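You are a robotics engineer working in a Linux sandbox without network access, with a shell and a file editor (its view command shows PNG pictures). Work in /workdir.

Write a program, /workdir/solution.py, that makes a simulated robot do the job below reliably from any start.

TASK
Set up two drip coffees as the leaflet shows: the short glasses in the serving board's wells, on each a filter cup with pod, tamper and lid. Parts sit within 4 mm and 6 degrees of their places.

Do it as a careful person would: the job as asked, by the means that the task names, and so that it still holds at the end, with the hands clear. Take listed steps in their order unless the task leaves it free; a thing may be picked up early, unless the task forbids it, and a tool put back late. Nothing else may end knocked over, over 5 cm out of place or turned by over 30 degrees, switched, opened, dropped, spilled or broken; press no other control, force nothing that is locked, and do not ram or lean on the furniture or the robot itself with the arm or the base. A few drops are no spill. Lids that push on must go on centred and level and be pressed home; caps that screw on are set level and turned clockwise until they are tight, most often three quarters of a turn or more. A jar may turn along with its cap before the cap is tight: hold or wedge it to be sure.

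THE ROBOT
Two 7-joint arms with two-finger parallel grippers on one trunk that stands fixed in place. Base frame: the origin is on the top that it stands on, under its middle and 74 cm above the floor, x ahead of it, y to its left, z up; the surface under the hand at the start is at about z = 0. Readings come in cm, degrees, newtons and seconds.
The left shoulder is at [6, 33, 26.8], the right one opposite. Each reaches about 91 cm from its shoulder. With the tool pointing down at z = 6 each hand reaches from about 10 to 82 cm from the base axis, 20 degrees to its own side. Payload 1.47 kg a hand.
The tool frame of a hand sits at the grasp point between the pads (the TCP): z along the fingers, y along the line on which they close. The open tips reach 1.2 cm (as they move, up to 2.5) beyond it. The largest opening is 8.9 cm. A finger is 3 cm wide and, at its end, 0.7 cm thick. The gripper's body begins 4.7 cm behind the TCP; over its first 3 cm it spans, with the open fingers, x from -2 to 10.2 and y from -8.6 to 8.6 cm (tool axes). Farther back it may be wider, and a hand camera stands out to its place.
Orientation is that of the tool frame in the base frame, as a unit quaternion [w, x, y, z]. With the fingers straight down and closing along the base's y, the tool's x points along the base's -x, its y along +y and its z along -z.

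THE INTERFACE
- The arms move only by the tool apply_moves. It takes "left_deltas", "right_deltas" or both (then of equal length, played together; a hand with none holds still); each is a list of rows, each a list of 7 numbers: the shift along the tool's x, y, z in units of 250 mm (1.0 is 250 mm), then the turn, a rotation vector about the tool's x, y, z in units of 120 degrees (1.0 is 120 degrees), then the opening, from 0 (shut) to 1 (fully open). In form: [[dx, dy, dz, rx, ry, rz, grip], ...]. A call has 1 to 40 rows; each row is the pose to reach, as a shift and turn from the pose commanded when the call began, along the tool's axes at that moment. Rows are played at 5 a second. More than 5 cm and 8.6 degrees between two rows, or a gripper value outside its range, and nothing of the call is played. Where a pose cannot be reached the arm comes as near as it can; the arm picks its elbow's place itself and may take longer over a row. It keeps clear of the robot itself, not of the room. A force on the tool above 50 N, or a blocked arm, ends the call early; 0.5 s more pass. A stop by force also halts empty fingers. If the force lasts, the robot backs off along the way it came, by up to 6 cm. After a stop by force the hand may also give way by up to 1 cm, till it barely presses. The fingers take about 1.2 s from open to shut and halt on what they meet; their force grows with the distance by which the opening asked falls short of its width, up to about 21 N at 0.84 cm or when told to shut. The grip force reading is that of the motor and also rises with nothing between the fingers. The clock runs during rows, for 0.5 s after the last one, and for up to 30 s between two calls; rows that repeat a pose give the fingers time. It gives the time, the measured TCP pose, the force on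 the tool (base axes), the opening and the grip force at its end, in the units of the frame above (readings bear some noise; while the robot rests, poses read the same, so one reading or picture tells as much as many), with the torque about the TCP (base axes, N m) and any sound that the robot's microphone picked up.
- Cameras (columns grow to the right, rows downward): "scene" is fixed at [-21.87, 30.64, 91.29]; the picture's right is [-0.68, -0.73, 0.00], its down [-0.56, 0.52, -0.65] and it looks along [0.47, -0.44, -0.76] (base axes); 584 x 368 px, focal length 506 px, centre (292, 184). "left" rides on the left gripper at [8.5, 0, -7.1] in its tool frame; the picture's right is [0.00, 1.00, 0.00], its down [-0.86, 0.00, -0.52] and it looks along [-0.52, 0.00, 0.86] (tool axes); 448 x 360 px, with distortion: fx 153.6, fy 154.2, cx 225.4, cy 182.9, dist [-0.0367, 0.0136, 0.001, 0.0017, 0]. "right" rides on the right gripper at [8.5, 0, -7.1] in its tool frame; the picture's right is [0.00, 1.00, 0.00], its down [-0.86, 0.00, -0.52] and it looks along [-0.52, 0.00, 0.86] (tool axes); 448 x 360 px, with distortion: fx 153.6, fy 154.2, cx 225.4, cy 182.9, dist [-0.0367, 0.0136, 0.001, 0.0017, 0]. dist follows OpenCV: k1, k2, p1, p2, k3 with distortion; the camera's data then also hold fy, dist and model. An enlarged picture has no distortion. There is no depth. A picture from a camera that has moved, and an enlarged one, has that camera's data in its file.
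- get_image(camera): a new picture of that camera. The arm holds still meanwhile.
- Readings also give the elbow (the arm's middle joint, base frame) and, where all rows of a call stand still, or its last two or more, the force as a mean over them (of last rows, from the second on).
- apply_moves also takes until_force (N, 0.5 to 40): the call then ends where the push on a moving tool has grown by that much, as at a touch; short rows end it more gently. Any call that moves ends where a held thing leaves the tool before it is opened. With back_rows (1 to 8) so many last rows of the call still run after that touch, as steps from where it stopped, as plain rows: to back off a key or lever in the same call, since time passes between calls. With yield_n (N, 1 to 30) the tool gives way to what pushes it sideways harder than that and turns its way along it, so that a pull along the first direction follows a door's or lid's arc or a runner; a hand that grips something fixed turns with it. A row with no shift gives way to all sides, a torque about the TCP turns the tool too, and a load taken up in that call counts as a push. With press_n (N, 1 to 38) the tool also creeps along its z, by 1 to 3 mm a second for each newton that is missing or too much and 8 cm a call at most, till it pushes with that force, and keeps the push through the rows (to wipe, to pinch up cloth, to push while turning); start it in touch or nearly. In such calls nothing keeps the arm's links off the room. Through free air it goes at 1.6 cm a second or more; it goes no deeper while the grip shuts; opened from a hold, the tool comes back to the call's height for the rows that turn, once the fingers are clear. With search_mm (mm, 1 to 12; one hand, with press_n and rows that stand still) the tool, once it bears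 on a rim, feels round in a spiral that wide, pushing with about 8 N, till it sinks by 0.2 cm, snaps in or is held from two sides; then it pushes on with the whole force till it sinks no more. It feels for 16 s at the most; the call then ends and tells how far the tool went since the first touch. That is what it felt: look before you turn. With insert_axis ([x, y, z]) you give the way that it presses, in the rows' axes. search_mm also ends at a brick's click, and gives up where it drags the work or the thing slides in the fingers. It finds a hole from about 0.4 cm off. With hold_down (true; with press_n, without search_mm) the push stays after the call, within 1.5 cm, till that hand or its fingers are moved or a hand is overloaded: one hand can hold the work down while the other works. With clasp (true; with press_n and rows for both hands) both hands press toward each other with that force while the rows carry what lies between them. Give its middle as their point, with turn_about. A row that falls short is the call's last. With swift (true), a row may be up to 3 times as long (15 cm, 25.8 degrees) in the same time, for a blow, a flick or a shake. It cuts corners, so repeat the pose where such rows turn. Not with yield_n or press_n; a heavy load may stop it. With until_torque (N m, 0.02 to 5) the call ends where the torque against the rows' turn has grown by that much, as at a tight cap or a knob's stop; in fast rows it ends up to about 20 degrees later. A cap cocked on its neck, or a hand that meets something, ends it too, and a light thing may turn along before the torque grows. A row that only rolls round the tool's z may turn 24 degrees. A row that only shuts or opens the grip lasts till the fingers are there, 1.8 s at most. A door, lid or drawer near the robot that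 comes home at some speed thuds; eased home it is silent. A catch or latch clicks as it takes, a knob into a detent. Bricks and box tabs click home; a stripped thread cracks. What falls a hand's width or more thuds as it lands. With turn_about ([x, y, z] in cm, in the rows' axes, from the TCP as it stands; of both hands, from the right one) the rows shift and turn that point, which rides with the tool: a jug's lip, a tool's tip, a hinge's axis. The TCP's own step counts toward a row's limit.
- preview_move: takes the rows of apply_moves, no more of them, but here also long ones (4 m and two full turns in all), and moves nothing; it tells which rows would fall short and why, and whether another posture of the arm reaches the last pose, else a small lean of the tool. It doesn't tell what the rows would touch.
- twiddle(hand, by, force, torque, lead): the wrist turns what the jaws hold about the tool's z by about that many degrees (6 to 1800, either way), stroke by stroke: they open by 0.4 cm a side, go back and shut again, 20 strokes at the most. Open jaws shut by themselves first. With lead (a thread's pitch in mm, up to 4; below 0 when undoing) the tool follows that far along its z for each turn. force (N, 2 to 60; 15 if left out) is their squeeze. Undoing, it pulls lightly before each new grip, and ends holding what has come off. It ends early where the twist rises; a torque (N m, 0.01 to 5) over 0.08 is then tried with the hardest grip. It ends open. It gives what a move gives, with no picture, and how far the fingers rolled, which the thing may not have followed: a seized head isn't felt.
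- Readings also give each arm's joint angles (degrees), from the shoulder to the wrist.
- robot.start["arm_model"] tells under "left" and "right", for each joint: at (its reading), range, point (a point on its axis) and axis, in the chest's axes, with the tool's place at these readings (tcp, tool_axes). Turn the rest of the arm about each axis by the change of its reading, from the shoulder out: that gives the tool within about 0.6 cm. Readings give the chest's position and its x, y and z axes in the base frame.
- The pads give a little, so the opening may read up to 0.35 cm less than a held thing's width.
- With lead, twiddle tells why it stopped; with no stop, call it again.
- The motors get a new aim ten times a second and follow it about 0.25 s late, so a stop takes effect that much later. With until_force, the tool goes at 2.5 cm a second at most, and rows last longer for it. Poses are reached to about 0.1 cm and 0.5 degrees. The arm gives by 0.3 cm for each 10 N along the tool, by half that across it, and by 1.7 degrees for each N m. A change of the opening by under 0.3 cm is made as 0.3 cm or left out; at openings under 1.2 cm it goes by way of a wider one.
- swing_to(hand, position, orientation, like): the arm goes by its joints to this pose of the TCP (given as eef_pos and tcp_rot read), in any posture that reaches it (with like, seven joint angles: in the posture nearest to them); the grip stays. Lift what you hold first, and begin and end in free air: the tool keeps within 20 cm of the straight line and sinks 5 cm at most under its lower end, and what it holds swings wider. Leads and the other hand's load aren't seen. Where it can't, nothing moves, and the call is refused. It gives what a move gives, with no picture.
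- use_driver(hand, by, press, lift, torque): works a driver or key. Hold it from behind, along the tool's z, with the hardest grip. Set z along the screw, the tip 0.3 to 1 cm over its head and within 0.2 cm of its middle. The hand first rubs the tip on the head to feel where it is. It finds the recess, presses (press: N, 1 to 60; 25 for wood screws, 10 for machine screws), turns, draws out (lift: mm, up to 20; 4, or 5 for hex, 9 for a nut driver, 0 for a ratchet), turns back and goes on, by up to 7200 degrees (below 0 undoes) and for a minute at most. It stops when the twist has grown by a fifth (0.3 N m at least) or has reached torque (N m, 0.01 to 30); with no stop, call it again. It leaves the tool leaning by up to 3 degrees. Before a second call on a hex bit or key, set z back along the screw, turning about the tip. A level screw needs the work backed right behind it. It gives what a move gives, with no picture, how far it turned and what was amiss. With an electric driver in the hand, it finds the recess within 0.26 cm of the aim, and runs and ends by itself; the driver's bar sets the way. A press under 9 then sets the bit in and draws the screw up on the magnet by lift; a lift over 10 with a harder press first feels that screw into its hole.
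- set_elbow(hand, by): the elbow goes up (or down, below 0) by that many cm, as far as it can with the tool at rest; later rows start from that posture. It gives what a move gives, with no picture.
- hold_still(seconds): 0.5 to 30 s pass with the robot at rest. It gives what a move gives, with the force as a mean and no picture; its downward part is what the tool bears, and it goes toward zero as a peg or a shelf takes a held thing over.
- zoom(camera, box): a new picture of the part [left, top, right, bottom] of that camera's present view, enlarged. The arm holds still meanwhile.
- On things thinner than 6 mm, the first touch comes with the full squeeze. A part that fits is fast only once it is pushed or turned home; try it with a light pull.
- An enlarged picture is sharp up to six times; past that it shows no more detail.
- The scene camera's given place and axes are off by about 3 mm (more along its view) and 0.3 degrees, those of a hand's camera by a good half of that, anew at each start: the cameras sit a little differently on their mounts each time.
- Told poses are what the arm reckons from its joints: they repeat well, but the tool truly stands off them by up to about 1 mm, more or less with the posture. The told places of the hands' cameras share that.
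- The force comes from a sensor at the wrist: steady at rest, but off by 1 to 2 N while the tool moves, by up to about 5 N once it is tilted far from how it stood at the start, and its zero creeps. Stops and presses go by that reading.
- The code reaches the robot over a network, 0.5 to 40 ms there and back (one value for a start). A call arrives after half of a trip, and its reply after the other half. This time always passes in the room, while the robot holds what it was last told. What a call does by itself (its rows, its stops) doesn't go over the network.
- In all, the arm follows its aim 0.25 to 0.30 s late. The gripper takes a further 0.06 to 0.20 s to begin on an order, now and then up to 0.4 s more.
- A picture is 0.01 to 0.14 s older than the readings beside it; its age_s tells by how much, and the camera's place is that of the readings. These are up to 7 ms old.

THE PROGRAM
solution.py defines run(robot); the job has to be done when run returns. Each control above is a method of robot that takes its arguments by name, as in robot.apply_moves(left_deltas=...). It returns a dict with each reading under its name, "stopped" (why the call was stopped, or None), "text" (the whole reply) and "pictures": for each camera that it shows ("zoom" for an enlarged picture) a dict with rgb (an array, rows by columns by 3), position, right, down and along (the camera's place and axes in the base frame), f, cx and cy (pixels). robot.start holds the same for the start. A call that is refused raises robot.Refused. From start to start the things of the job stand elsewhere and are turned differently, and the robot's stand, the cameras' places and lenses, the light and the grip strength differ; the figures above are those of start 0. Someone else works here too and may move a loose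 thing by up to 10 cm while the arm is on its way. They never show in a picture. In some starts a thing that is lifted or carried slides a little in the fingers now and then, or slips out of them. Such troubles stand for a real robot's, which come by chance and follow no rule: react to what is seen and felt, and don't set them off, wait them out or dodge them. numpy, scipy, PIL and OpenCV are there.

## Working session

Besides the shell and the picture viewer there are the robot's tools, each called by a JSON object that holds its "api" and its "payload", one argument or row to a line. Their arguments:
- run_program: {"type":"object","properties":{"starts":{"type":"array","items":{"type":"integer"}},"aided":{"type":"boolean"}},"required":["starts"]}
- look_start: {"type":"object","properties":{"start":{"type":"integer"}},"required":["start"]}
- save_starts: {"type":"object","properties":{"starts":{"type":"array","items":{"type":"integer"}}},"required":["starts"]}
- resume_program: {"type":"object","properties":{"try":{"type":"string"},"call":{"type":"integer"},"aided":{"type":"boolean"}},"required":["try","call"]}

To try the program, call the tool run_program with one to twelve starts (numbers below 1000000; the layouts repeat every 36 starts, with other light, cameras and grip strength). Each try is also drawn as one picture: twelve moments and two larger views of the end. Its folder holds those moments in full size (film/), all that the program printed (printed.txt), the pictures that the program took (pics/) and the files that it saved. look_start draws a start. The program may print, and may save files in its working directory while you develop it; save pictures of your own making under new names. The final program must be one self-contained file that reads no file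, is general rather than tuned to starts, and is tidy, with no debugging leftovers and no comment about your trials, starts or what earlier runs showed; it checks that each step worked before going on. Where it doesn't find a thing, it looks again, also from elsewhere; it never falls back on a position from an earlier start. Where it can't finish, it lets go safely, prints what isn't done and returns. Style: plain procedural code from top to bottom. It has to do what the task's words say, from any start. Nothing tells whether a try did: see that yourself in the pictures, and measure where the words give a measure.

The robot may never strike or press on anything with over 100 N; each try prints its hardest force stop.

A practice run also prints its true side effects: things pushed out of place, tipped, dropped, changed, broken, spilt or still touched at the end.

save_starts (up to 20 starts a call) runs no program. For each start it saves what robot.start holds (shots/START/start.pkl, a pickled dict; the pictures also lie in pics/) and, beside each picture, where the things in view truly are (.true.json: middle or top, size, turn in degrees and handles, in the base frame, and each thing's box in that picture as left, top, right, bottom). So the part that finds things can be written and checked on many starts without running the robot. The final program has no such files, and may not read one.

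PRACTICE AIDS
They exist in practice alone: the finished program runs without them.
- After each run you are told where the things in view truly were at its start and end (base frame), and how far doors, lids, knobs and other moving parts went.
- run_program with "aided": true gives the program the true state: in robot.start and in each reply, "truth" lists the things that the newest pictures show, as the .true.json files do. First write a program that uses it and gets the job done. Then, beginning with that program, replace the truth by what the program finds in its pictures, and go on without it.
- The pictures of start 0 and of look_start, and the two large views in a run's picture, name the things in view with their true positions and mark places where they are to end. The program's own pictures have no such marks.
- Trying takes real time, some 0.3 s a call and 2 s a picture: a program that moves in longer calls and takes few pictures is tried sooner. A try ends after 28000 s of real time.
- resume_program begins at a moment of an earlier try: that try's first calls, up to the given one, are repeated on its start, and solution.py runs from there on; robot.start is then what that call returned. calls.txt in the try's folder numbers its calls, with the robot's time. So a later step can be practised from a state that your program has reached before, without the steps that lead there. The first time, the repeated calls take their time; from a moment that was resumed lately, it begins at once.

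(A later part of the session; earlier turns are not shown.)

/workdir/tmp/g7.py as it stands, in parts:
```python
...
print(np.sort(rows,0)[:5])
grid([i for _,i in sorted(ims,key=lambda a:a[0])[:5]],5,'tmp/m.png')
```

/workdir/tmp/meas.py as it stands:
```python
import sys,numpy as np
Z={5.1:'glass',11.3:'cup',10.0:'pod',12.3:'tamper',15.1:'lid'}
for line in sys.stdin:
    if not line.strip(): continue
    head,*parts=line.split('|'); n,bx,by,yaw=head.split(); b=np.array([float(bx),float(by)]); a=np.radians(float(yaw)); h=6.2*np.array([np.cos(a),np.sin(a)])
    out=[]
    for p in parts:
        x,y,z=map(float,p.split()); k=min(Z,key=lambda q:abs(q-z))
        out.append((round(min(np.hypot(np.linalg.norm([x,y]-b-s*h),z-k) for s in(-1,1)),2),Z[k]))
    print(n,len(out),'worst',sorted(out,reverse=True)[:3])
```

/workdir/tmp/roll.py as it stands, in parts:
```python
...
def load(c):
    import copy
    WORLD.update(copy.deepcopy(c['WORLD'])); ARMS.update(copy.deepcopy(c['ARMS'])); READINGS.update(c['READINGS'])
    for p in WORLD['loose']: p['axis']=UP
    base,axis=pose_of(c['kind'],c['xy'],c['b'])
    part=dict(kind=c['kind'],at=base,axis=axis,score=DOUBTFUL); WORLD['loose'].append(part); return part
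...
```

```bash
cd /workdir && cmp solution.py runs/031_start143/solution.py && cmp solution.py runs/030_start120/solution.py && echo same file && ls runs | tail -2 && python3 tmp/meas.py <<'E' | sed 's/np.float64//g'
132 38.3 -17.7 -34|33.2 -14.1 5.1|33.2 -14.3 11.3|33.2 -14.3 15.1|43.5 -21.2 5.1|43.5 -21.2 11.3|43.4 -21 10|43.5 -21.1 12.3|43.5 -21.2 15.1
133 30.5 6 109|32.5 .2 5.1|32.6 .2 11.3|28.3 11.8 10|28.4 11.9 12.3|28.5 11.8 15.1|28.5 11.9 5.1|28.5 11.8 11.3|32.5 .3 10|32.6 .2 12.3|32.5 .2 15.1
134 33.7 -3.8 102|32.5 2.3 5.1|35 -9.8 11.3|32.4 2.5 10|35 -9.7 15.1|34.9 -9.9 5.1|32.5 2.4 11.3|35.1 -9.8 10|32.4 2.4 12.3|32.5 2.3 15.1
135 35.3 -23.1 -65|32.8 -17.5 5.1|32.7 -17.5 11.3|32.7 -17.5 10|32.9 -17.5 12.3|37.9 -28.7 15.1|37.9 -28.8 5.1|37.9 -28.7 11.3|37.8 -28.6 10|37.9 -28.8 12.3|32.7 -17.5 15.1
136 28.6 -13.9 -81|29.5 -19.9 5.1|29.5 -20 11.3|29.5 -20 10|29.4 -20.1 15.1|27.6 -7.8 11.3|27.6 -8 10|27.6 -7.8 15.1
137 53.2 -3.8 -180|47 -3.8 5.1|47.1 -3.8 11.3|59.4 -3.8 10|59.4 -3.7 12.3|47.1 -3.9 15.1|59.4 -3.7 5.1|59.5 -3.8 11.3|46.9 -4 10|47.3 -3.8 12.3|59.4 -3.7 15.1
138 46.2 -14.8 -73|47.9 -20.7 5.1|47.9 -20.8 11.3|44.5 -8.8 10|48 -20.9 12.3|48 -20.9 15.1|44.4 -8.9 5.1|44.4 -8.9 11.3|48 -21 10|44.5 -8.8 12.3|44.4 -8.9 15.1
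139 60.9 14.2 -160|66.8 16.3 5.1|66.8 16.3 11.3|66.9 16.2 10|66.7 16.2 12.3|66.9 16.3 15.1|55.1 12.1 5.1|55.2 12.1 11.3|55.1 12.1 10|55.2 12.3 12.3|55.2 12.2 15.1
140 32.3 -12.2 -90|32.3 -6 5.1|32.3 -6.1 11.3|32.3 -18.4 12.3|32.3 -6 15.1|32.3 -18.4 5.1|32.3 -18.4 11.3|32.4 -6 10|32.3 -6 12.3|32.3 -18.5 15.1
141 31.2 -23.1 109|33.2 -29.1 5.1|29.2 -17.4 11.3|33.3 -29.1 10|29.2 -17.4 15.1|29.2 -17.3 5.1|33.2 -29 11.3|33.2 -29.1 15.1
142 28.3 -15.2 -54|31.9 -20.3 5.1|24.5 -10.2 11.3|24.6 -10.3 12.3|24.5 -10.2 15.1|24.5 -10.2 5.1|31.9 -20.4 11.3|31.8 -20.4 10|32 -20.3 12.3|31.9 -20.4 15.1
143 33.3 -22.5 -64|30.5 -17 5.1|30.5 -16.8 11.3|30.4 -16.9 10|36.1 -28.1 12.3|36.1 -28.2 15.1|36.1 -28.1 5.1|36.2 -28.1 11.3|36 -28 10|30.4 -16.9 12.3|30.5 -16.8 15.1
E
cat runs/031_start141/pics/$(ls runs/031_start141/pics | grep zoom.json | tail -1) | cut -c1-600
```

```text
same file
031_start142
031_start143
132 8 worst [((0.17), 'pod'), ((0.14), 'glass'), ((0.09), 'tamper')]
133 10 worst [((0.19), 'pod'), ((0.16), 'pod'), ((0.1), 'tamper')]
134 9 worst [((0.24), 'pod'), ((0.16), 'lid'), ((0.16), 'cup')]
135 10 worst [((0.22), 'tamper'), ((0.17), 'pod'), ((0.12), 'glass')]
136 7 worst [((0.23), 'pod'), ((0.19), 'lid'), ((0.14), 'glass')]
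137 10 worst [((0.3), 'tamper'), ((0.22), 'pod'), ((0.14), 'lid')]
138 10 worst [((0.27), 'pod'), ((0.17), 'tamper'), ((0.17), 'lid')]
139 10 worst [((0.25), 'tamper'), ((0.21), 'pod'), ((0.18), 'lid')]
140 9 worst [((0.1), 'pod'), ((0.1), 'lid'), ((0.1), 'cup')]
141 7 worst [((0.16), 'pod'), ((0.16), 'lid'), ((0.16), 'cup')]
142 9 worst [((0.23), 'pod'), ((0.19), 'lid'), ((0.19), 'cup')]
143 10 worst [((0.18), 'tamper'), ((0.18), 'pod'), ((0.18), 'cup')]
{"position": [29.71, -17.55, 29.03], "right": [0.5001, -0.866, 0.0009], "down": [-0.7421, -0.4279, 0.5159], "along": [-0.4464, -0.2587, -0.8567], "f": 395.6, "cx": 241.9, "cy": 412.1, "age_s": 0.036}
```

```bash
cd /workdir && cat > tmp/stackpics.py <<'E'
import sys,glob,json,numpy as np,cv2
rows=[]
for spec in sys.argv[1:]:
    d,bx,by,yaw=spec.split(','); a=np.radians(float(yaw)); b=np.array([float(bx),float(by)]); h=6.2*np.array([np.cos(a),np.sin(a)])
    J=[(f,json.load(open(f))) for f in sorted(glob.glob(d+'/pics/*_zoom.json'))]
    for s in (-1,1):
        views={}
        for f,j in J:
            im=cv2.imread(f[:-4]+'png'); H,W=im.shape[:2]
            r=np.array(j['along'])+((W/2-j['cx'])*np.array(j['right'])+(H/2-j['cy'])*np.array(j['down']))/j['f']; p=np.array(j['position'])
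            if min(np.linalg.norm((p+r*(z-p[2])/r[2])[:2]-b-s*h) for z in np.arange(2,16,.5))<0.9:
                key=next((k for k in views if np.linalg.norm(np.array(k[:3])-p)<0.5 and int(f.split('/')[-1][:3])-k[3]<40),(*p,int(f.split('/')[-1][:3])))
                views.setdefault(key,[]).append((f,im))
        t=[]
        for v in views.values():
            if len(v)>1:
                f,im=v[-1]; im=cv2.resize(im,(170,170),interpolation=cv2.INTER_AREA); cv2.putText(im,d[-3:]+' #'+f.split('/')[-1][:3],(2,12),0,.42,(0,255,255),1); t.append(im)
        t=t[-5:]; rows.append(np.hstack([np.zeros((170,170,3),np.uint8)]*(5-len(t))+t))
cv2.imwrite('tmp/m.png',np.vstack(rows))
E
python3 tmp/stackpics.py runs/031_start132,38.3,-17.7,-34 runs/031_start136,28.6,-13.9,-81 runs/031_start141,31.2,-23.1,109
```

```text
(no output)
```

View /workdir/tmp/m.png

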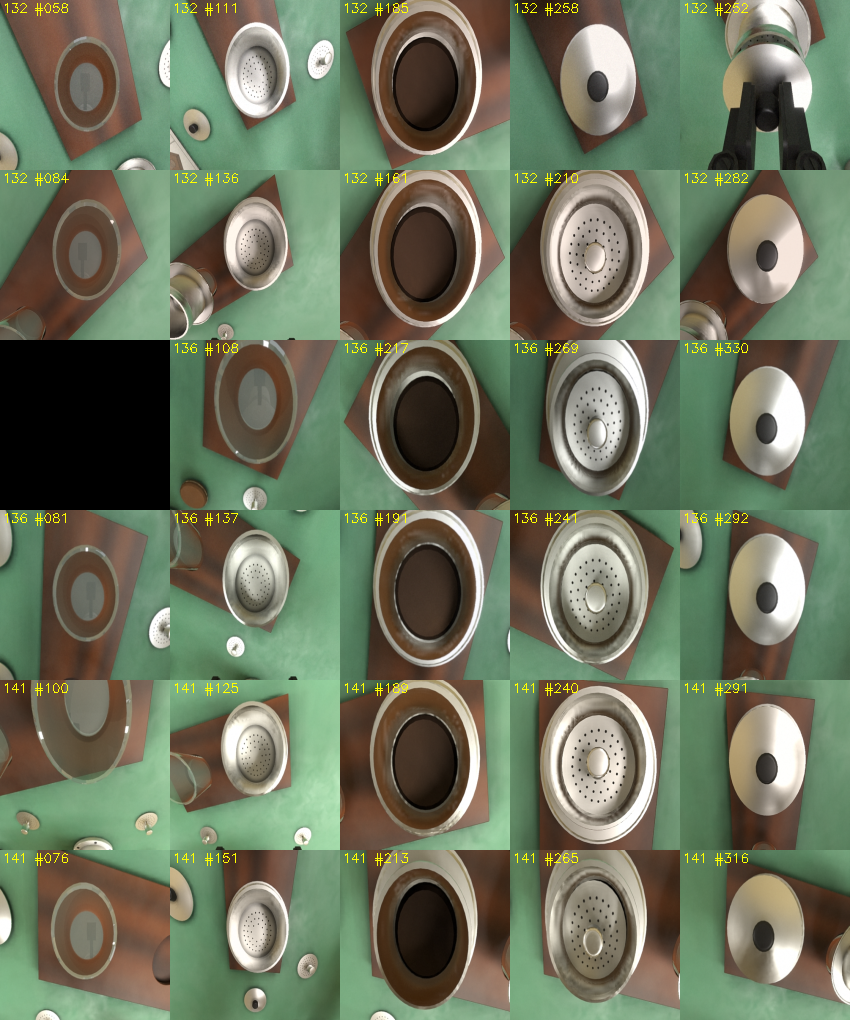

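```bash
cd /workdir && python3 - <<'E'
import glob,cv2,numpy as np
t=[]
for f in sorted(glob.glob('runs/031_start132/pics/*_zoom.png')):
    n=int(f.split('/')[-1][:3])
    if 220<=n<=250:
        im=cv2.resize(cv2.imread(f),(150,150),interpolation=cv2.INTER_AREA); cv2.putText(im,str(n),(2,12),0,.42,(0,255,255),1); t.append(im)
cv2.imwrite('tmp/m2.png',np.hstack(t))
E
```

```text
(no output)
```

View /workdir/tmp/m2.png

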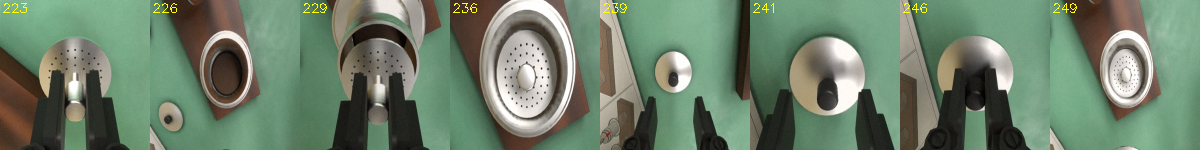

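{"api": "run_program", "payload": {
  "starts": [144,145,146,147,148,149,150,151,152,153,154,155]
}}

```text
start 144: the program ran to its end; ended at 344 s after 262 calls; force stops 0; side effects: none; picture: runs/032_start144/film.png
truly, at the start (base frame, cm): serving board middle [32.7, -3.4, 1.2], turned -79.0 degrees; short glass middle [12.6, 1.3, 3.9], turned 133.0 degrees; filter cup middle [31.4, 33.1, 2.9], turned 34.0 degrees; coffee pod middle [19.3, -9.1, 0.8], turned -12.0 degrees; coffee tamper middle [41.5, 10.0, 1.5], turned 23.0 degrees; filter lid middle [45.6, -9.4, 1.5], turned -164.0 degrees; short glass middle [16.7, -18.3, 3.9], turned -152.0 degrees; filter cup middle [36.1, -40.8, 2.9], turned -76.0 degrees; coffee pod middle [38.9, -29.5, 0.8], turned 129.0 degrees; coffee tamper middle [32.1, -21.2, 1.5], turned -157.0 degrees; filter lid middle [49.7, -28.9, 1.5], turned -73.0 degrees; coffee leaflet middle [66.4, -0.4, 13.3], turned -84.0 degrees
truly, at the end (base frame, cm): serving board middle [32.7, -3.4, 1.2], turned -79.0 degrees; short glass middle [31.4, 2.7, 5.1], turned 163.0 degrees; filter cup middle [33.9, -9.4, 11.3], turned 18.0 degrees; coffee pod middle [33.7, -9.6, 10.0], turned -1.0 degrees; coffee tamper middle [31.3, 2.8, 12.3], turned 24.0 degrees; filter lid middle [31.3, 2.8, 15.1], turned -141.0 degrees; short glass middle [33.9, -9.3, 5.1], turned -168.0 degrees; filter cup middle [31.4, 2.8, 11.3], turned -8.0 degrees; coffee pod middle [31.3, 2.9, 10.0], turned 168.0 degrees; coffee tamper middle [33.9, -9.4, 12.3], turned -149.0 degrees; filter lid middle [33.7, -9.4, 15.1], turned -44.0 degrees
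All parts of both coffees are set in.

start 145: the program ran to its end; ended at 363 s after 281 calls; force stops 0; side effects: none; picture: runs/032_start145/film.png
truly, at the start (base frame, cm): serving board middle [43.4, -18.2, 1.2], turned -32.0 degrees; short glass middle [41.4, -31.1, 3.9], turned 51.0 degrees; filter cup middle [8.2, -7.7, 2.9], turned 146.0 degrees; coffee pod middle [24.1, -27.5, 0.8], turned -84.0 degrees; coffee tamper middle [26.3, -8.1, 1.5], turned -65.0 degrees; filter lid middle [35.5, 4.0, 1.5], turned 81.0 degrees; short glass middle [44.8, -45.2, 3.9], turned -28.0 degrees; filter cup middle [67.4, -38.3, 2.9], turned -126.0 degrees; coffee pod middle [59.0, -32.4, 0.8], turned -68.0 degrees; coffee tamper middle [62.6, -15.9, 1.5], turned 17.0 degrees; filter lid middle [43.2, -3.0, 1.5], turned -135.0 degrees; coffee leaflet middle [67.3, 7.4, 13.3], turned -36.0 degrees
truly, at the end (base frame, cm): serving board middle [43.4, -18.2, 1.2], turned -32.0 degrees; short glass middle [38.2, -14.9, 5.1], turned 81.0 degrees; filter cup middle [38.2, -15.0, 11.3], turned 161.0 degrees; coffee pod middle [38.2, -15.0, 10.0], turned -69.0 degrees; coffee tamper middle [38.1, -14.9, 12.3], turned -80.0 degrees; filter lid middle [48.8, -21.5, 15.1], turned 43.0 degrees; short glass middle [48.7, -21.6, 5.1], turned 2.0 degrees; filter cup middle [48.8, -21.6, 11.3], turned -104.0 degrees; coffee pod middle [48.9, -21.6, 10.0], turned -49.0 degrees; coffee tamper middle [48.8, -21.5, 12.3], turned 17.0 degrees; filter lid middle [38.1, -15.0, 15.1], turned -142.0 degrees
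All parts of both coffees are set in.

start 146: the program ran to its end; ended at 453 s after 335 calls; force stops 0; side effects: none; picture: runs/032_start146/film.png
truly, at the start (base frame, cm): serving board middle [20.7, -26.8, 1.2], turned -102.0 degrees; short glass middle [36.6, -20.2, 3.9], turned 24.0 degrees; filter cup middle [21.4, 13.9, 2.9], turned -71.0 degrees; coffee pod middle [35.5, -1.6, 0.8], turned -51.0 degrees; coffee tamper middle [35.2, 12.6, 1.5], turned 27.0 degrees; filter lid middle [17.0, -0.7, 1.5], turned 174.0 degrees; short glass middle [43.5, -54.6, 3.9], turned 68.0 degrees; filter cup middle [30.1, -58.7, 2.9], turned -7.0 degrees; coffee pod middle [37.4, -43.0, 0.8], turned 82.0 degrees; coffee tamper middle [12.6, -46.4, 1.5], turned 109.0 degrees; filter lid middle [44.2, -32.9, 1.5], turned 83.0 degrees; coffee leaflet middle [61.9, -26.7, 13.3], turned -95.0 degrees
truly, at the end (base frame, cm): serving board middle [20.7, -26.8, 1.2], turned -102.0 degrees; short glass middle [21.9, -20.8, 5.1], turned -13.0 degrees; filter cup middle [21.9, -20.7, 11.3], turned -116.0 degrees; coffee pod middle [21.8, -20.9, 10.0], turned -85.0 degrees; coffee tamper middle [21.9, -20.9, 12.3], turned -33.0 degrees; filter lid middle [21.9, -20.8, 15.1], turned 136.0 degrees; short glass middle [19.5, -32.9, 5.1], turned -108.0 degrees; filter cup middle [19.5, -32.7, 11.3], turned -6.0 degrees; coffee pod middle [19.5, -32.6, 10.0], turned -19.0 degrees; filter lid middle [19.5, -32.7, 15.1], turned -38.0 degrees
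A glass has left the fingers short of its place and has to be found again.
All parts of both coffees are set in.

start 147: the program ran to its end; ended at 368 s after 299 calls; force stops 0; side effects: none; picture: runs/032_start147/film.png
truly, at the start (base frame, cm): serving board middle [28.2, -9.7, 1.2], turned -56.0 degrees; short glass middle [13.2, -9.7, 3.9], turned 41.0 degrees; filter cup middle [6.2, 13.4, 2.9], turned -151.0 degrees; coffee pod middle [41.9, -11.0, 0.8], turned 88.0 degrees; coffee tamper middle [37.7, 3.6, 1.5], turned -12.0 degrees; filter lid middle [29.2, 15.8, 1.5], turned 25.0 degrees; short glass middle [37.3, -32.8, 3.9], turned 145.0 degrees; filter cup middle [52.3, -34.1, 2.9], turned 153.0 degrees; coffee pod middle [18.5, -18.5, 0.8], turned -17.0 degrees; coffee tamper middle [27.0, -28.6, 1.5], turned -91.0 degrees; filter lid middle [57.1, -19.5, 1.5], turned 13.0 degrees; coffee leaflet middle [57.9, 9.1, 13.3], turned -57.0 degrees
truly, at the end (base frame, cm): serving board middle [28.2, -9.7, 1.2], turned -56.0 degrees; short glass middle [24.8, -4.5, 5.1], turned 41.0 degrees; filter cup middle [24.7, -4.6, 11.3], turned 103.0 degrees; coffee pod middle [31.4, -14.9, 10.0], turned 101.0 degrees; coffee tamper middle [31.6, -14.8, 12.3], turned -27.0 degrees; filter lid middle [24.7, -4.7, 15.1], turned 22.0 degrees; short glass middle [31.7, -14.8, 5.1], turned -177.0 degrees; filter cup middle [31.6, -14.8, 11.3], turned -170.0 degrees; filter lid middle [31.5, -14.8, 15.1], turned 31.0 degrees
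All parts of both coffees are set in.

start 148: the program ran to its end; ended at 398 s after 339 calls; force stops 0; side effects: none; picture: runs/032_start148/film.png
truly, at the start (base frame, cm): serving board middle [42.2, 22.1, 1.2], turned -139.0 degrees; short glass middle [70.4, 40.7, 3.9], turned 12.0 degrees; filter cup middle [53.1, 52.3, 2.9], turned -168.0 degrees; coffee pod middle [61.7, 29.8, 0.8], turned -24.0 degrees; coffee tamper middle [76.5, 20.4, 1.5], turned 88.0 degrees; filter lid middle [26.5, 10.8, 1.5], turned 12.0 degrees; short glass middle [10.1, 21.0, 3.9], turned 146.0 degrees; filter cup middle [32.5, 32.2, 2.9], turned -97.0 degrees; coffee pod middle [28.8, -8.2, 0.8], turned 6.0 degrees; coffee tamper middle [49.2, 5.5, 1.5], turned -24.0 degrees; filter lid middle [16.7, 2.2, 1.5], turned -132.0 degrees; coffee leaflet middle [57.4, -9.9, 13.3], turned -135.0 degrees
truly, at the end (base frame, cm): serving board middle [42.2, 22.1, 1.2], turned -139.0 degrees; short glass middle [46.8, 26.3, 5.1], turned -4.0 degrees; filter cup middle [47.0, 26.3, 11.3], turned 162.0 degrees; coffee pod middle [46.9, 26.3, 10.0], turned -35.0 degrees; filter lid middle [47.1, 26.3, 15.1], turned 35.0 degrees; short glass middle [37.7, 18.1, 5.2], turned -171.0 degrees; filter cup middle [37.6, 18.1, 11.4], turned -132.0 degrees; coffee tamper middle [37.5, 18.1, 12.3], turned -9.0 degrees; filter lid middle [37.6, 18.2, 15.2], turned -139.0 degrees
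All parts of both coffees are set in.

start 149: the program ran to its end; ended at 360 s after 292 calls; force stops 0; side effects: none; picture: runs/032_start149/film.png
truly, at the start (base frame, cm): serving board middle [33.0, -0.6, 1.2], turned 83.0 degrees; short glass middle [47.0, 16.1, 3.9], turned 72.0 degrees; filter cup middle [35.6, 39.7, 2.9], turned 5.0 degrees; coffee pod middle [47.9, 7.1, 0.8], turned -54.0 degrees; coffee tamper middle [16.1, 14.2, 1.5], turned -26.0 degrees; filter lid middle [37.9, 24.7, 1.5], turned -44.0 degrees; short glass middle [37.2, -20.6, 3.9], turned 132.0 degrees; filter cup middle [11.4, -21.4, 2.9], turned 157.0 degrees; coffee pod middle [40.1, -30.8, 0.8], turned 92.0 degrees; coffee tamper middle [18.6, 6.3, 1.5], turned -101.0 degrees; filter lid middle [47.4, -8.8, 1.5], turned 15.0 degrees; coffee leaflet middle [65.4, -2.5, 13.3], turned -99.0 degrees
truly, at the end (base frame, cm): serving board middle [33.0, -0.6, 1.2], turned 83.0 degrees; short glass middle [32.2, -6.8, 5.1], turned 65.0 degrees; filter cup middle [33.9, 5.5, 11.3], turned -54.0 degrees; coffee pod middle [32.1, -6.8, 10.0], turned -54.0 degrees; filter lid middle [33.8, 5.5, 15.1], turned -93.0 degrees; short glass middle [33.8, 5.5, 5.1], turned 148.0 degrees; filter cup middle [32.1, -6.7, 11.3], turned 127.0 degrees; coffee pod middle [33.8, 5.4, 10.0], turned 145.0 degrees; filter lid middle [32.2, -6.7, 15.1], turned 22.0 degrees
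All parts of both coffees are set in.

start 150: the program ran to its end; ended at 422 s after 338 calls; force stops 0; side effects: none; picture: runs/032_start150/film.png
truly, at the start (base frame, cm): serving board middle [34.5, -18.7, 1.2], turned -80.0 degrees; short glass middle [16.1, 4.2, 3.9], turned 2.0 degrees; filter cup middle [14.3, -20.0, 2.9], turned 61.0 degrees; coffee pod middle [32.9, 0.7, 0.8], turned 26.0 degrees; coffee tamper middle [24.5, 19.8, 1.5], turned 10.0 degrees; filter lid middle [46.7, 6.4, 1.5], turned 27.0 degrees; short glass middle [52.9, -51.7, 3.9], turned 172.0 degrees; filter cup middle [38.7, -53.1, 2.9], turned -167.0 degrees; coffee pod middle [20.0, -33.8, 0.8], turned -2.0 degrees; coffee tamper middle [48.4, -7.8, 1.5], turned -175.0 degrees; filter lid middle [52.8, -22.1, 1.5], turned -149.0 degrees; coffee leaflet middle [63.1, 3.8, 13.3], turned -76.0 degrees
truly, at the end (base frame, cm): serving board middle [34.5, -18.7, 1.2], turned -80.0 degrees; short glass middle [33.4, -12.6, 5.1], turned -37.0 degrees; filter cup middle [33.5, -12.6, 11.3], turned -44.0 degrees; coffee pod middle [35.6, -24.6, 10.0], turned -13.0 degrees; coffee tamper middle [35.8, -24.7, 12.3], turned -43.0 degrees; filter lid middle [33.4, -12.6, 15.1], turned 94.0 degrees; short glass middle [35.7, -24.8, 5.1], turned -151.0 degrees; filter cup middle [35.8, -24.8, 11.3], turned -122.0 degrees; coffee tamper middle [33.4, -12.5, 12.3], turned 170.0 degrees; filter lid middle [35.7, -24.7, 15.1], turned -127.0 degrees
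All parts of both coffees are set in.

start 151: the program ran to its end; ended at 313 s after 248 calls; force stops 0; side effects: none; picture: runs/032_start151/film.png
truly, at the start (base frame, cm): serving board middle [42.2, -19.9, 1.2], turned -31.0 degrees; short glass middle [37.2, -32.4, 3.9], turned -128.0 degrees; filter cup middle [12.9, 1.1, 2.9], turned -23.0 degrees; coffee pod middle [25.2, -32.6, 0.8], turned -33.0 degrees; coffee tamper middle [19.6, -14.3, 1.5], turned 106.0 degrees; filter lid middle [54.1, -10.2, 1.5], turned -48.0 degrees; short glass middle [33.8, -43.6, 3.9], turned 130.0 degrees; filter cup middle [54.4, -57.5, 2.9], turned -117.0 degrees; coffee pod middle [45.4, -39.6, 0.8], turned -75.0 degrees; coffee tamper middle [70.7, -30.1, 1.5], turned 68.0 degrees; filter lid middle [62.1, -24.6, 1.5], turned -66.0 degrees; coffee leaflet middle [49.6, 11.1, 13.3], turned -34.0 degrees
truly, at the end (base frame, cm): serving board middle [42.2, -19.9, 1.2], turned -31.0 degrees; short glass middle [47.5, -23.2, 5.1], turned -113.0 degrees; filter cup middle [37.0, -16.7, 11.3], turned -17.0 degrees; coffee pod middle [37.0, -16.7, 10.0], turned -15.0 degrees; filter lid middle [37.0, -16.7, 15.1], turned -33.0 degrees; short glass middle [36.9, -16.7, 5.1], turned -177.0 degrees; filter cup middle [47.6, -23.2, 11.3], turned -72.0 degrees; coffee pod middle [47.6, -23.2, 10.0], turned -49.0 degrees; coffee tamper middle [47.5, -23.3, 12.3], turned 83.0 degrees; filter lid middle [47.6, -23.2, 15.1], turned -59.0 degrees; coffee leaflet middle [49.6, 11.1, 13.3], turned -34.0 degrees
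All parts of both coffees are set in.

start 152: the program ran to its end; ended at 418 s after 332 calls; force stops 0; side effects: none; picture: runs/032_start152/film.png
truly, at the start (base frame, cm): serving board middle [57.3, 17.4, 1.2], turned -163.0 degrees; short glass middle [79.6, 11.4, 3.9], turned -134.0 degrees; filter cup middle [71.6, 47.9, 2.9], turned 130.0 degrees; coffee pod middle [86.9, 30.2, 0.8], turned -130.0 degrees; coffee tamper middle [77.8, 28.8, 1.5], turned 50.0 degrees; filter lid middle [56.3, 31.6, 1.5], turned -36.0 degrees; short glass middle [37.1, 14.3, 3.9], turned -97.0 degrees; filter cup middle [24.8, 10.6, 2.9], turned -116.0 degrees; coffee pod middle [38.6, 26.2, 0.8], turned 21.0 degrees; coffee tamper middle [59.8, 3.6, 1.5], turned -123.0 degrees; filter lid middle [41.3, -0.6, 1.5], turned 84.0 degrees; coffee leaflet middle [62.2, -15.1, 13.3], turned -175.0 degrees
truly, at the end (base frame, cm): serving board middle [57.3, 17.4, 1.2], turned -163.0 degrees; short glass middle [63.3, 19.3, 5.1], turned -103.0 degrees; filter cup middle [63.2, 19.3, 11.3], turned 69.0 degrees; coffee pod middle [63.1, 19.2, 10.0], turned -149.0 degrees; coffee tamper middle [63.2, 19.3, 12.3], turned 65.0 degrees; filter lid middle [63.4, 19.3, 15.1], turned -51.0 degrees; short glass middle [51.5, 15.5, 5.1], turned -112.0 degrees; filter cup middle [51.6, 15.6, 11.3], turned -138.0 degrees; coffee pod middle [51.7, 15.6, 10.0], turned 5.0 degrees; coffee tamper middle [51.5, 15.6, 12.3], turned -115.0 degrees; filter lid middle [51.6, 15.5, 15.1], turned 84.0 degrees
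All parts of both coffees are set in.

start 153: the program ran to its end; ended at 352 s after 275 calls; force stops 0; side effects: none; picture: runs/032_start153/film.png
truly, at the start (base frame, cm): serving board middle [33.6, -9.4, 1.2], turned -88.0 degrees; short glass middle [13.4, -0.3, 3.9], turned -131.0 degrees; filter cup middle [13.1, 18.3, 2.9], turned -59.0 degrees; coffee pod middle [41.7, 11.1, 0.8], turned 29.0 degrees; coffee tamper middle [48.0, -17.0, 1.5], turned -21.0 degrees; filter lid middle [46.8, -2.2, 1.5], turned -41.0 degrees; short glass middle [13.8, -9.6, 3.9], turned -4.0 degrees; filter cup middle [55.8, -31.8, 2.9], turned -44.0 degrees; coffee pod middle [27.1, -38.2, 0.8], turned 93.0 degrees; coffee tamper middle [35.9, -40.3, 1.5], turned -106.0 degrees; filter lid middle [20.7, -19.2, 1.5], turned -154.0 degrees; coffee leaflet middle [64.8, 3.9, 13.3], turned -87.0 degrees
truly, at the end (base frame, cm): serving board middle [33.6, -9.4, 1.2], turned -88.0 degrees; short glass middle [33.9, -15.6, 5.1], turned -124.0 degrees; filter cup middle [33.7, -15.7, 11.3], turned -30.0 degrees; coffee pod middle [34.0, -15.6, 10.0], turned 4.0 degrees; coffee tamper middle [33.8, -15.6, 12.3], turned -28.0 degrees; filter lid middle [33.8, -15.7, 15.1], turned -67.0 degrees; filter cup middle [33.4, -3.2, 11.3], turned 0.0 degrees; coffee pod middle [33.4, -3.1, 10.0], turned 120.0 degrees; coffee tamper middle [33.4, -3.3, 12.3], turned -46.0 degrees; filter lid middle [33.4, -3.1, 15.1], turned -132.0 degrees
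All parts of both coffees are set in.

start 154: the program ran to its end; ended at 355 s after 289 calls; force stops 0; side effects: none; picture: runs/032_start154/film.png
truly, at the start (base frame, cm): serving board middle [30.2, -8.7, 1.2], turned -78.0 degrees; short glass middle [38.3, 16.6, 3.9], turned -48.0 degrees; filter cup middle [22.3, 15.7, 2.9], turned 78.0 degrees; coffee pod middle [13.7, 5.8, 0.8], turned 163.0 degrees; coffee tamper middle [43.7, -9.0, 1.5], turned -146.0 degrees; filter lid middle [43.5, 7.1, 1.5], turned 70.0 degrees; short glass middle [49.0, -28.6, 3.9], turned -10.0 degrees; filter cup middle [33.2, -43.1, 2.9], turned 65.0 degrees; coffee pod middle [38.2, -27.8, 0.8], turned 3.0 degrees; coffee tamper middle [14.2, -14.0, 1.5], turned -12.0 degrees; filter lid middle [45.2, -18.0, 1.5], turned 160.0 degrees; coffee leaflet middle [62.7, 5.5, 13.3], turned -81.0 degrees
truly, at the end (base frame, cm): serving board middle [30.2, -8.7, 1.2], turned -78.0 degrees; short glass middle [31.6, -14.7, 5.1], turned -66.0 degrees; filter cup middle [31.6, -14.7, 11.3], turned 40.0 degrees; coffee tamper middle [28.7, -2.6, 12.3], turned -124.0 degrees; filter lid middle [31.6, -14.6, 15.1], turned 32.0 degrees; short glass middle [28.8, -2.7, 5.1], turned 34.0 degrees; filter cup middle [28.7, -2.6, 11.3], turned 137.0 degrees; coffee pod middle [28.7, -2.6, 10.0], turned 44.0 degrees; coffee tamper middle [31.7, -14.7, 12.3], turned 2.0 degrees; filter lid middle [28.8, -2.5, 15.1], turned -170.0 degrees
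All parts of both coffees are set in.

start 155: the program ran to its end; ended at 327 s after 257 calls; force stops 0; side effects: none; picture: runs/032_start155/film.png
truly, at the start (base frame, cm): serving board middle [29.8, -23.0, 1.2], turned -48.0 degrees; short glass middle [11.8, -11.8, 3.9], turned -58.0 degrees; filter cup middle [22.7, -0.7, 2.9], turned -67.0 degrees; coffee pod middle [16.4, 10.2, 0.8], turned 4.0 degrees; coffee tamper middle [36.3, 6.1, 1.5], turned 155.0 degrees; filter lid middle [40.4, -2.9, 1.5], turned -103.0 degrees; short glass middle [63.3, -46.1, 3.9], turned 17.0 degrees; filter cup middle [46.8, -51.5, 2.9], turned -116.0 degrees; coffee pod middle [54.8, -40.5, 0.8], turned 93.0 degrees; coffee tamper middle [23.9, -44.4, 1.5], turned 25.0 degrees; filter lid middle [50.8, -31.8, 1.5], turned -19.0 degrees; coffee leaflet middle [55.1, 5.8, 13.3], turned -56.0 degrees
truly, at the end (base frame, cm): serving board middle [29.8, -23.0, 1.2], turned -48.0 degrees; short glass middle [25.7, -18.5, 5.1], turned -81.0 degrees; filter cup middle [34.0, -27.8, 11.3], turned -75.0 degrees; coffee pod middle [25.7, -18.3, 10.0], turned -33.0 degrees; coffee tamper middle [34.0, -27.8, 12.3], turned 109.0 degrees; filter lid middle [34.0, -27.8, 15.1], turned -126.0 degrees; short glass middle [33.9, -27.7, 5.1], turned 39.0 degrees; filter cup middle [25.8, -18.4, 11.3], turned -56.0 degrees; coffee pod middle [33.9, -27.8, 10.0], turned 114.0 degrees; coffee tamper middle [25.7, -18.4, 12.3], turned -42.0 degrees; filter lid middle [25.7, -18.3, 15.1], turned 18.0 degrees
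All parts of both coffees are set in.
```

```bash
cd /workdir && cmp solution.py runs/032_start155/solution.py && echo same file && python3 tmp/meas.py <<'E' | sed 's/np.float64//g'
144 32.7 -3.4 -79|31.4 2.7 5.1|33.9 -9.4 11.3|33.7 -9.6 10|31.3 2.8 12.3|31.3 2.8 15.1|33.9 -9.3 5.1|31.4 2.8 11.3|31.3 2.9 10|33.9 -9.4 12.3|33.7 -9.4 15.1
145 43.4 -18.2 -32|38.2 -14.9 5.1|38.2 -15 11.3|38.2 -15 10|38.1 -14.9 12.3|48.8 -21.5 15.1|48.7 -21.6 5.1|48.8 -21.6 11.3|48.9 -21.6 10|48.8 -21.5 12.3|38.1 -15 15.1
146 20.7 -26.8 -102|21.9 -20.8 5.1|21.9 -20.7 11.3|21.8 -20.9 10|21.9 -20.9 12.3|21.9 -20.8 15.1|19.5 -32.9 5.1|19.5 -32.7 11.3|19.5 -32.6 10|19.5 -32.7 15.1
147 28.2 -9.7 -56|24.8 -4.5 5.1|24.7 -4.6 11.3|31.4 -14.9 10|31.6 -14.8 12.3|24.7 -4.7 15.1|31.7 -14.8 5.1|31.6 -14.8 11.3|31.5 -14.8 15.1
148 42.2 22.1 -139|46.8 26.3 5.1|47 26.3 11.3|46.9 26.3 10|47.1 26.3 15.1|37.7 18.1 5.2|37.6 18.1 11.4|37.5 18.1 12.3|37.6 18.2 15.2
149 33 -0.6 83|32.2 -6.8 5.1|33.9 5.5 11.3|32.1 -6.8 10|33.8 5.5 15.1|33.8 5.5 5.1|32.1 -6.7 11.3|33.8 5.4 10|32.2 -6.7 15.1
150 34.5 -18.7 -80|33.4 -12.6 5.1|33.5 -12.6 11.3|35.6 -24.6 10|35.8 -24.7 12.3|33.4 -12.6 15.1|35.7 -24.8 5.1|35.8 -24.8 11.3|33.4 -12.5 12.3|35.7 -24.7 15.1
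151 42.2 -19.9 -31|47.5 -23.2 5.1|37 -16.7 11.3|37 -16.7 10|37 -16.7 15.1|36.9 -16.7 5.1|47.6 -23.2 11.3|47.6 -23.2 10|47.5 -23.3 12.3|47.6 -23.2 15.1
152 57.3 17.4 -163|63.3 19.3 5.1|63.2 19.3 11.3|63.1 19.2 10|63.2 19.3 12.3|63.4 19.3 15.1|51.5 15.5 5.1|51.6 15.6 11.3|51.7 15.6 10|51.5 15.6 12.3|51.6 15.5 15.1
153 33.6 -9.4 -88|33.9 -15.6 5.1|33.7 -15.7 11.3|34 -15.6 10|33.8 -15.6 12.3|33.8 -15.7 15.1|33.4 -3.2 11.3|33.4 -3.1 10|33.4 -3.3 12.3|33.4 -3.1 15.1
154 30.2 -8.7 -78|31.6 -14.7 5.1|31.6 -14.7 11.3|28.7 -2.6 12.3|31.6 -14.6 15.1|28.8 -2.7 5.1|28.7 -2.6 11.3|28.7 -2.6 10|31.7 -14.7 12.3|28.8 -2.5 15.1
155 29.8 -23 -48|25.7 -18.5 5.1|34 -27.8 11.3|25.7 -18.3 10|34 -27.8 12.3|34 -27.8 15.1|33.9 -27.7 5.1|25.8 -18.4 11.3|33.9 -27.8 10|25.7 -18.4 12.3|25.7 -18.3 15.1
E
cat runs/03[012]_*/printed.txt | sort | uniq -c; grep -l "left the fingers" runs/03[012]_*/printed.txt | wc -l; grep -nE "dbg|SPY|truth|open\(|pickle" solution.py
python3 tmp/stackpics.py runs/032_start148,42.2,22.1,-139 runs/032_start149,33,-0.6,83
```

```text
same file
144 10 worst [((0.3), 'pod'), ((0.25), 'tamper'), ((0.25), 'lid')]
145 10 worst [((0.27), 'pod'), ((0.18), 'cup'), ((0.14), 'tamper')]
146 9 worst [((0.28), 'pod'), ((0.25), 'pod'), ((0.19), 'tamper')]
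147 8 worst [((0.27), 'pod'), ((0.17), 'lid'), ((0.14), 'lid')]
148 8 worst [((0.26), 'lid'), ((0.22), 'glass'), ((0.21), 'lid')]
149 8 worst [((0.16), 'pod'), ((0.15), 'pod'), ((0.15), 'cup')]
150 9 worst [((0.25), 'tamper'), ((0.22), 'cup'), ((0.21), 'pod')]
151 9 worst [((0.21), 'tamper'), ((0.14), 'pod'), ((0.14), 'lid')]
152 10 worst [((0.33), 'pod'), ((0.25), 'lid'), ((0.23), 'cup')]
153 9 worst [((0.18), 'pod'), ((0.16), 'cup'), ((0.11), 'pod')]
154 9 worst [((0.22), 'tamper'), ((0.21), 'tamper'), ((0.21), 'pod')]
155 10 worst [((0.2), 'tamper'), ((0.2), 'pod'), ((0.2), 'lid')]
      4 A cup has left the fingers short of its place and has to be found again.
      3 A glass has left the fingers short of its place and has to be found again.
      3 A lid has left the fingers short of its place and has to be found again.
      2 A pod has left the fingers short of its place and has to be found again.
      1 A tamper has left the fingers short of its place and has to be found again.
     36 All parts of both coffees are set in.
      1 The cup has been found, leaning by 103 degrees.
      1 The cup has been found, leaning by 105 degrees.
9
```

View /workdir/tmp/m.png

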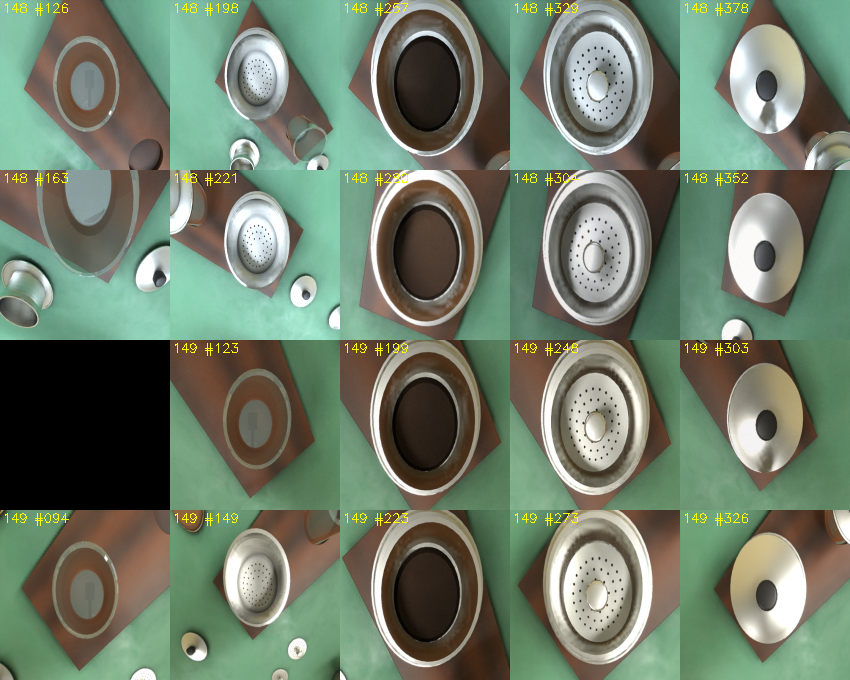

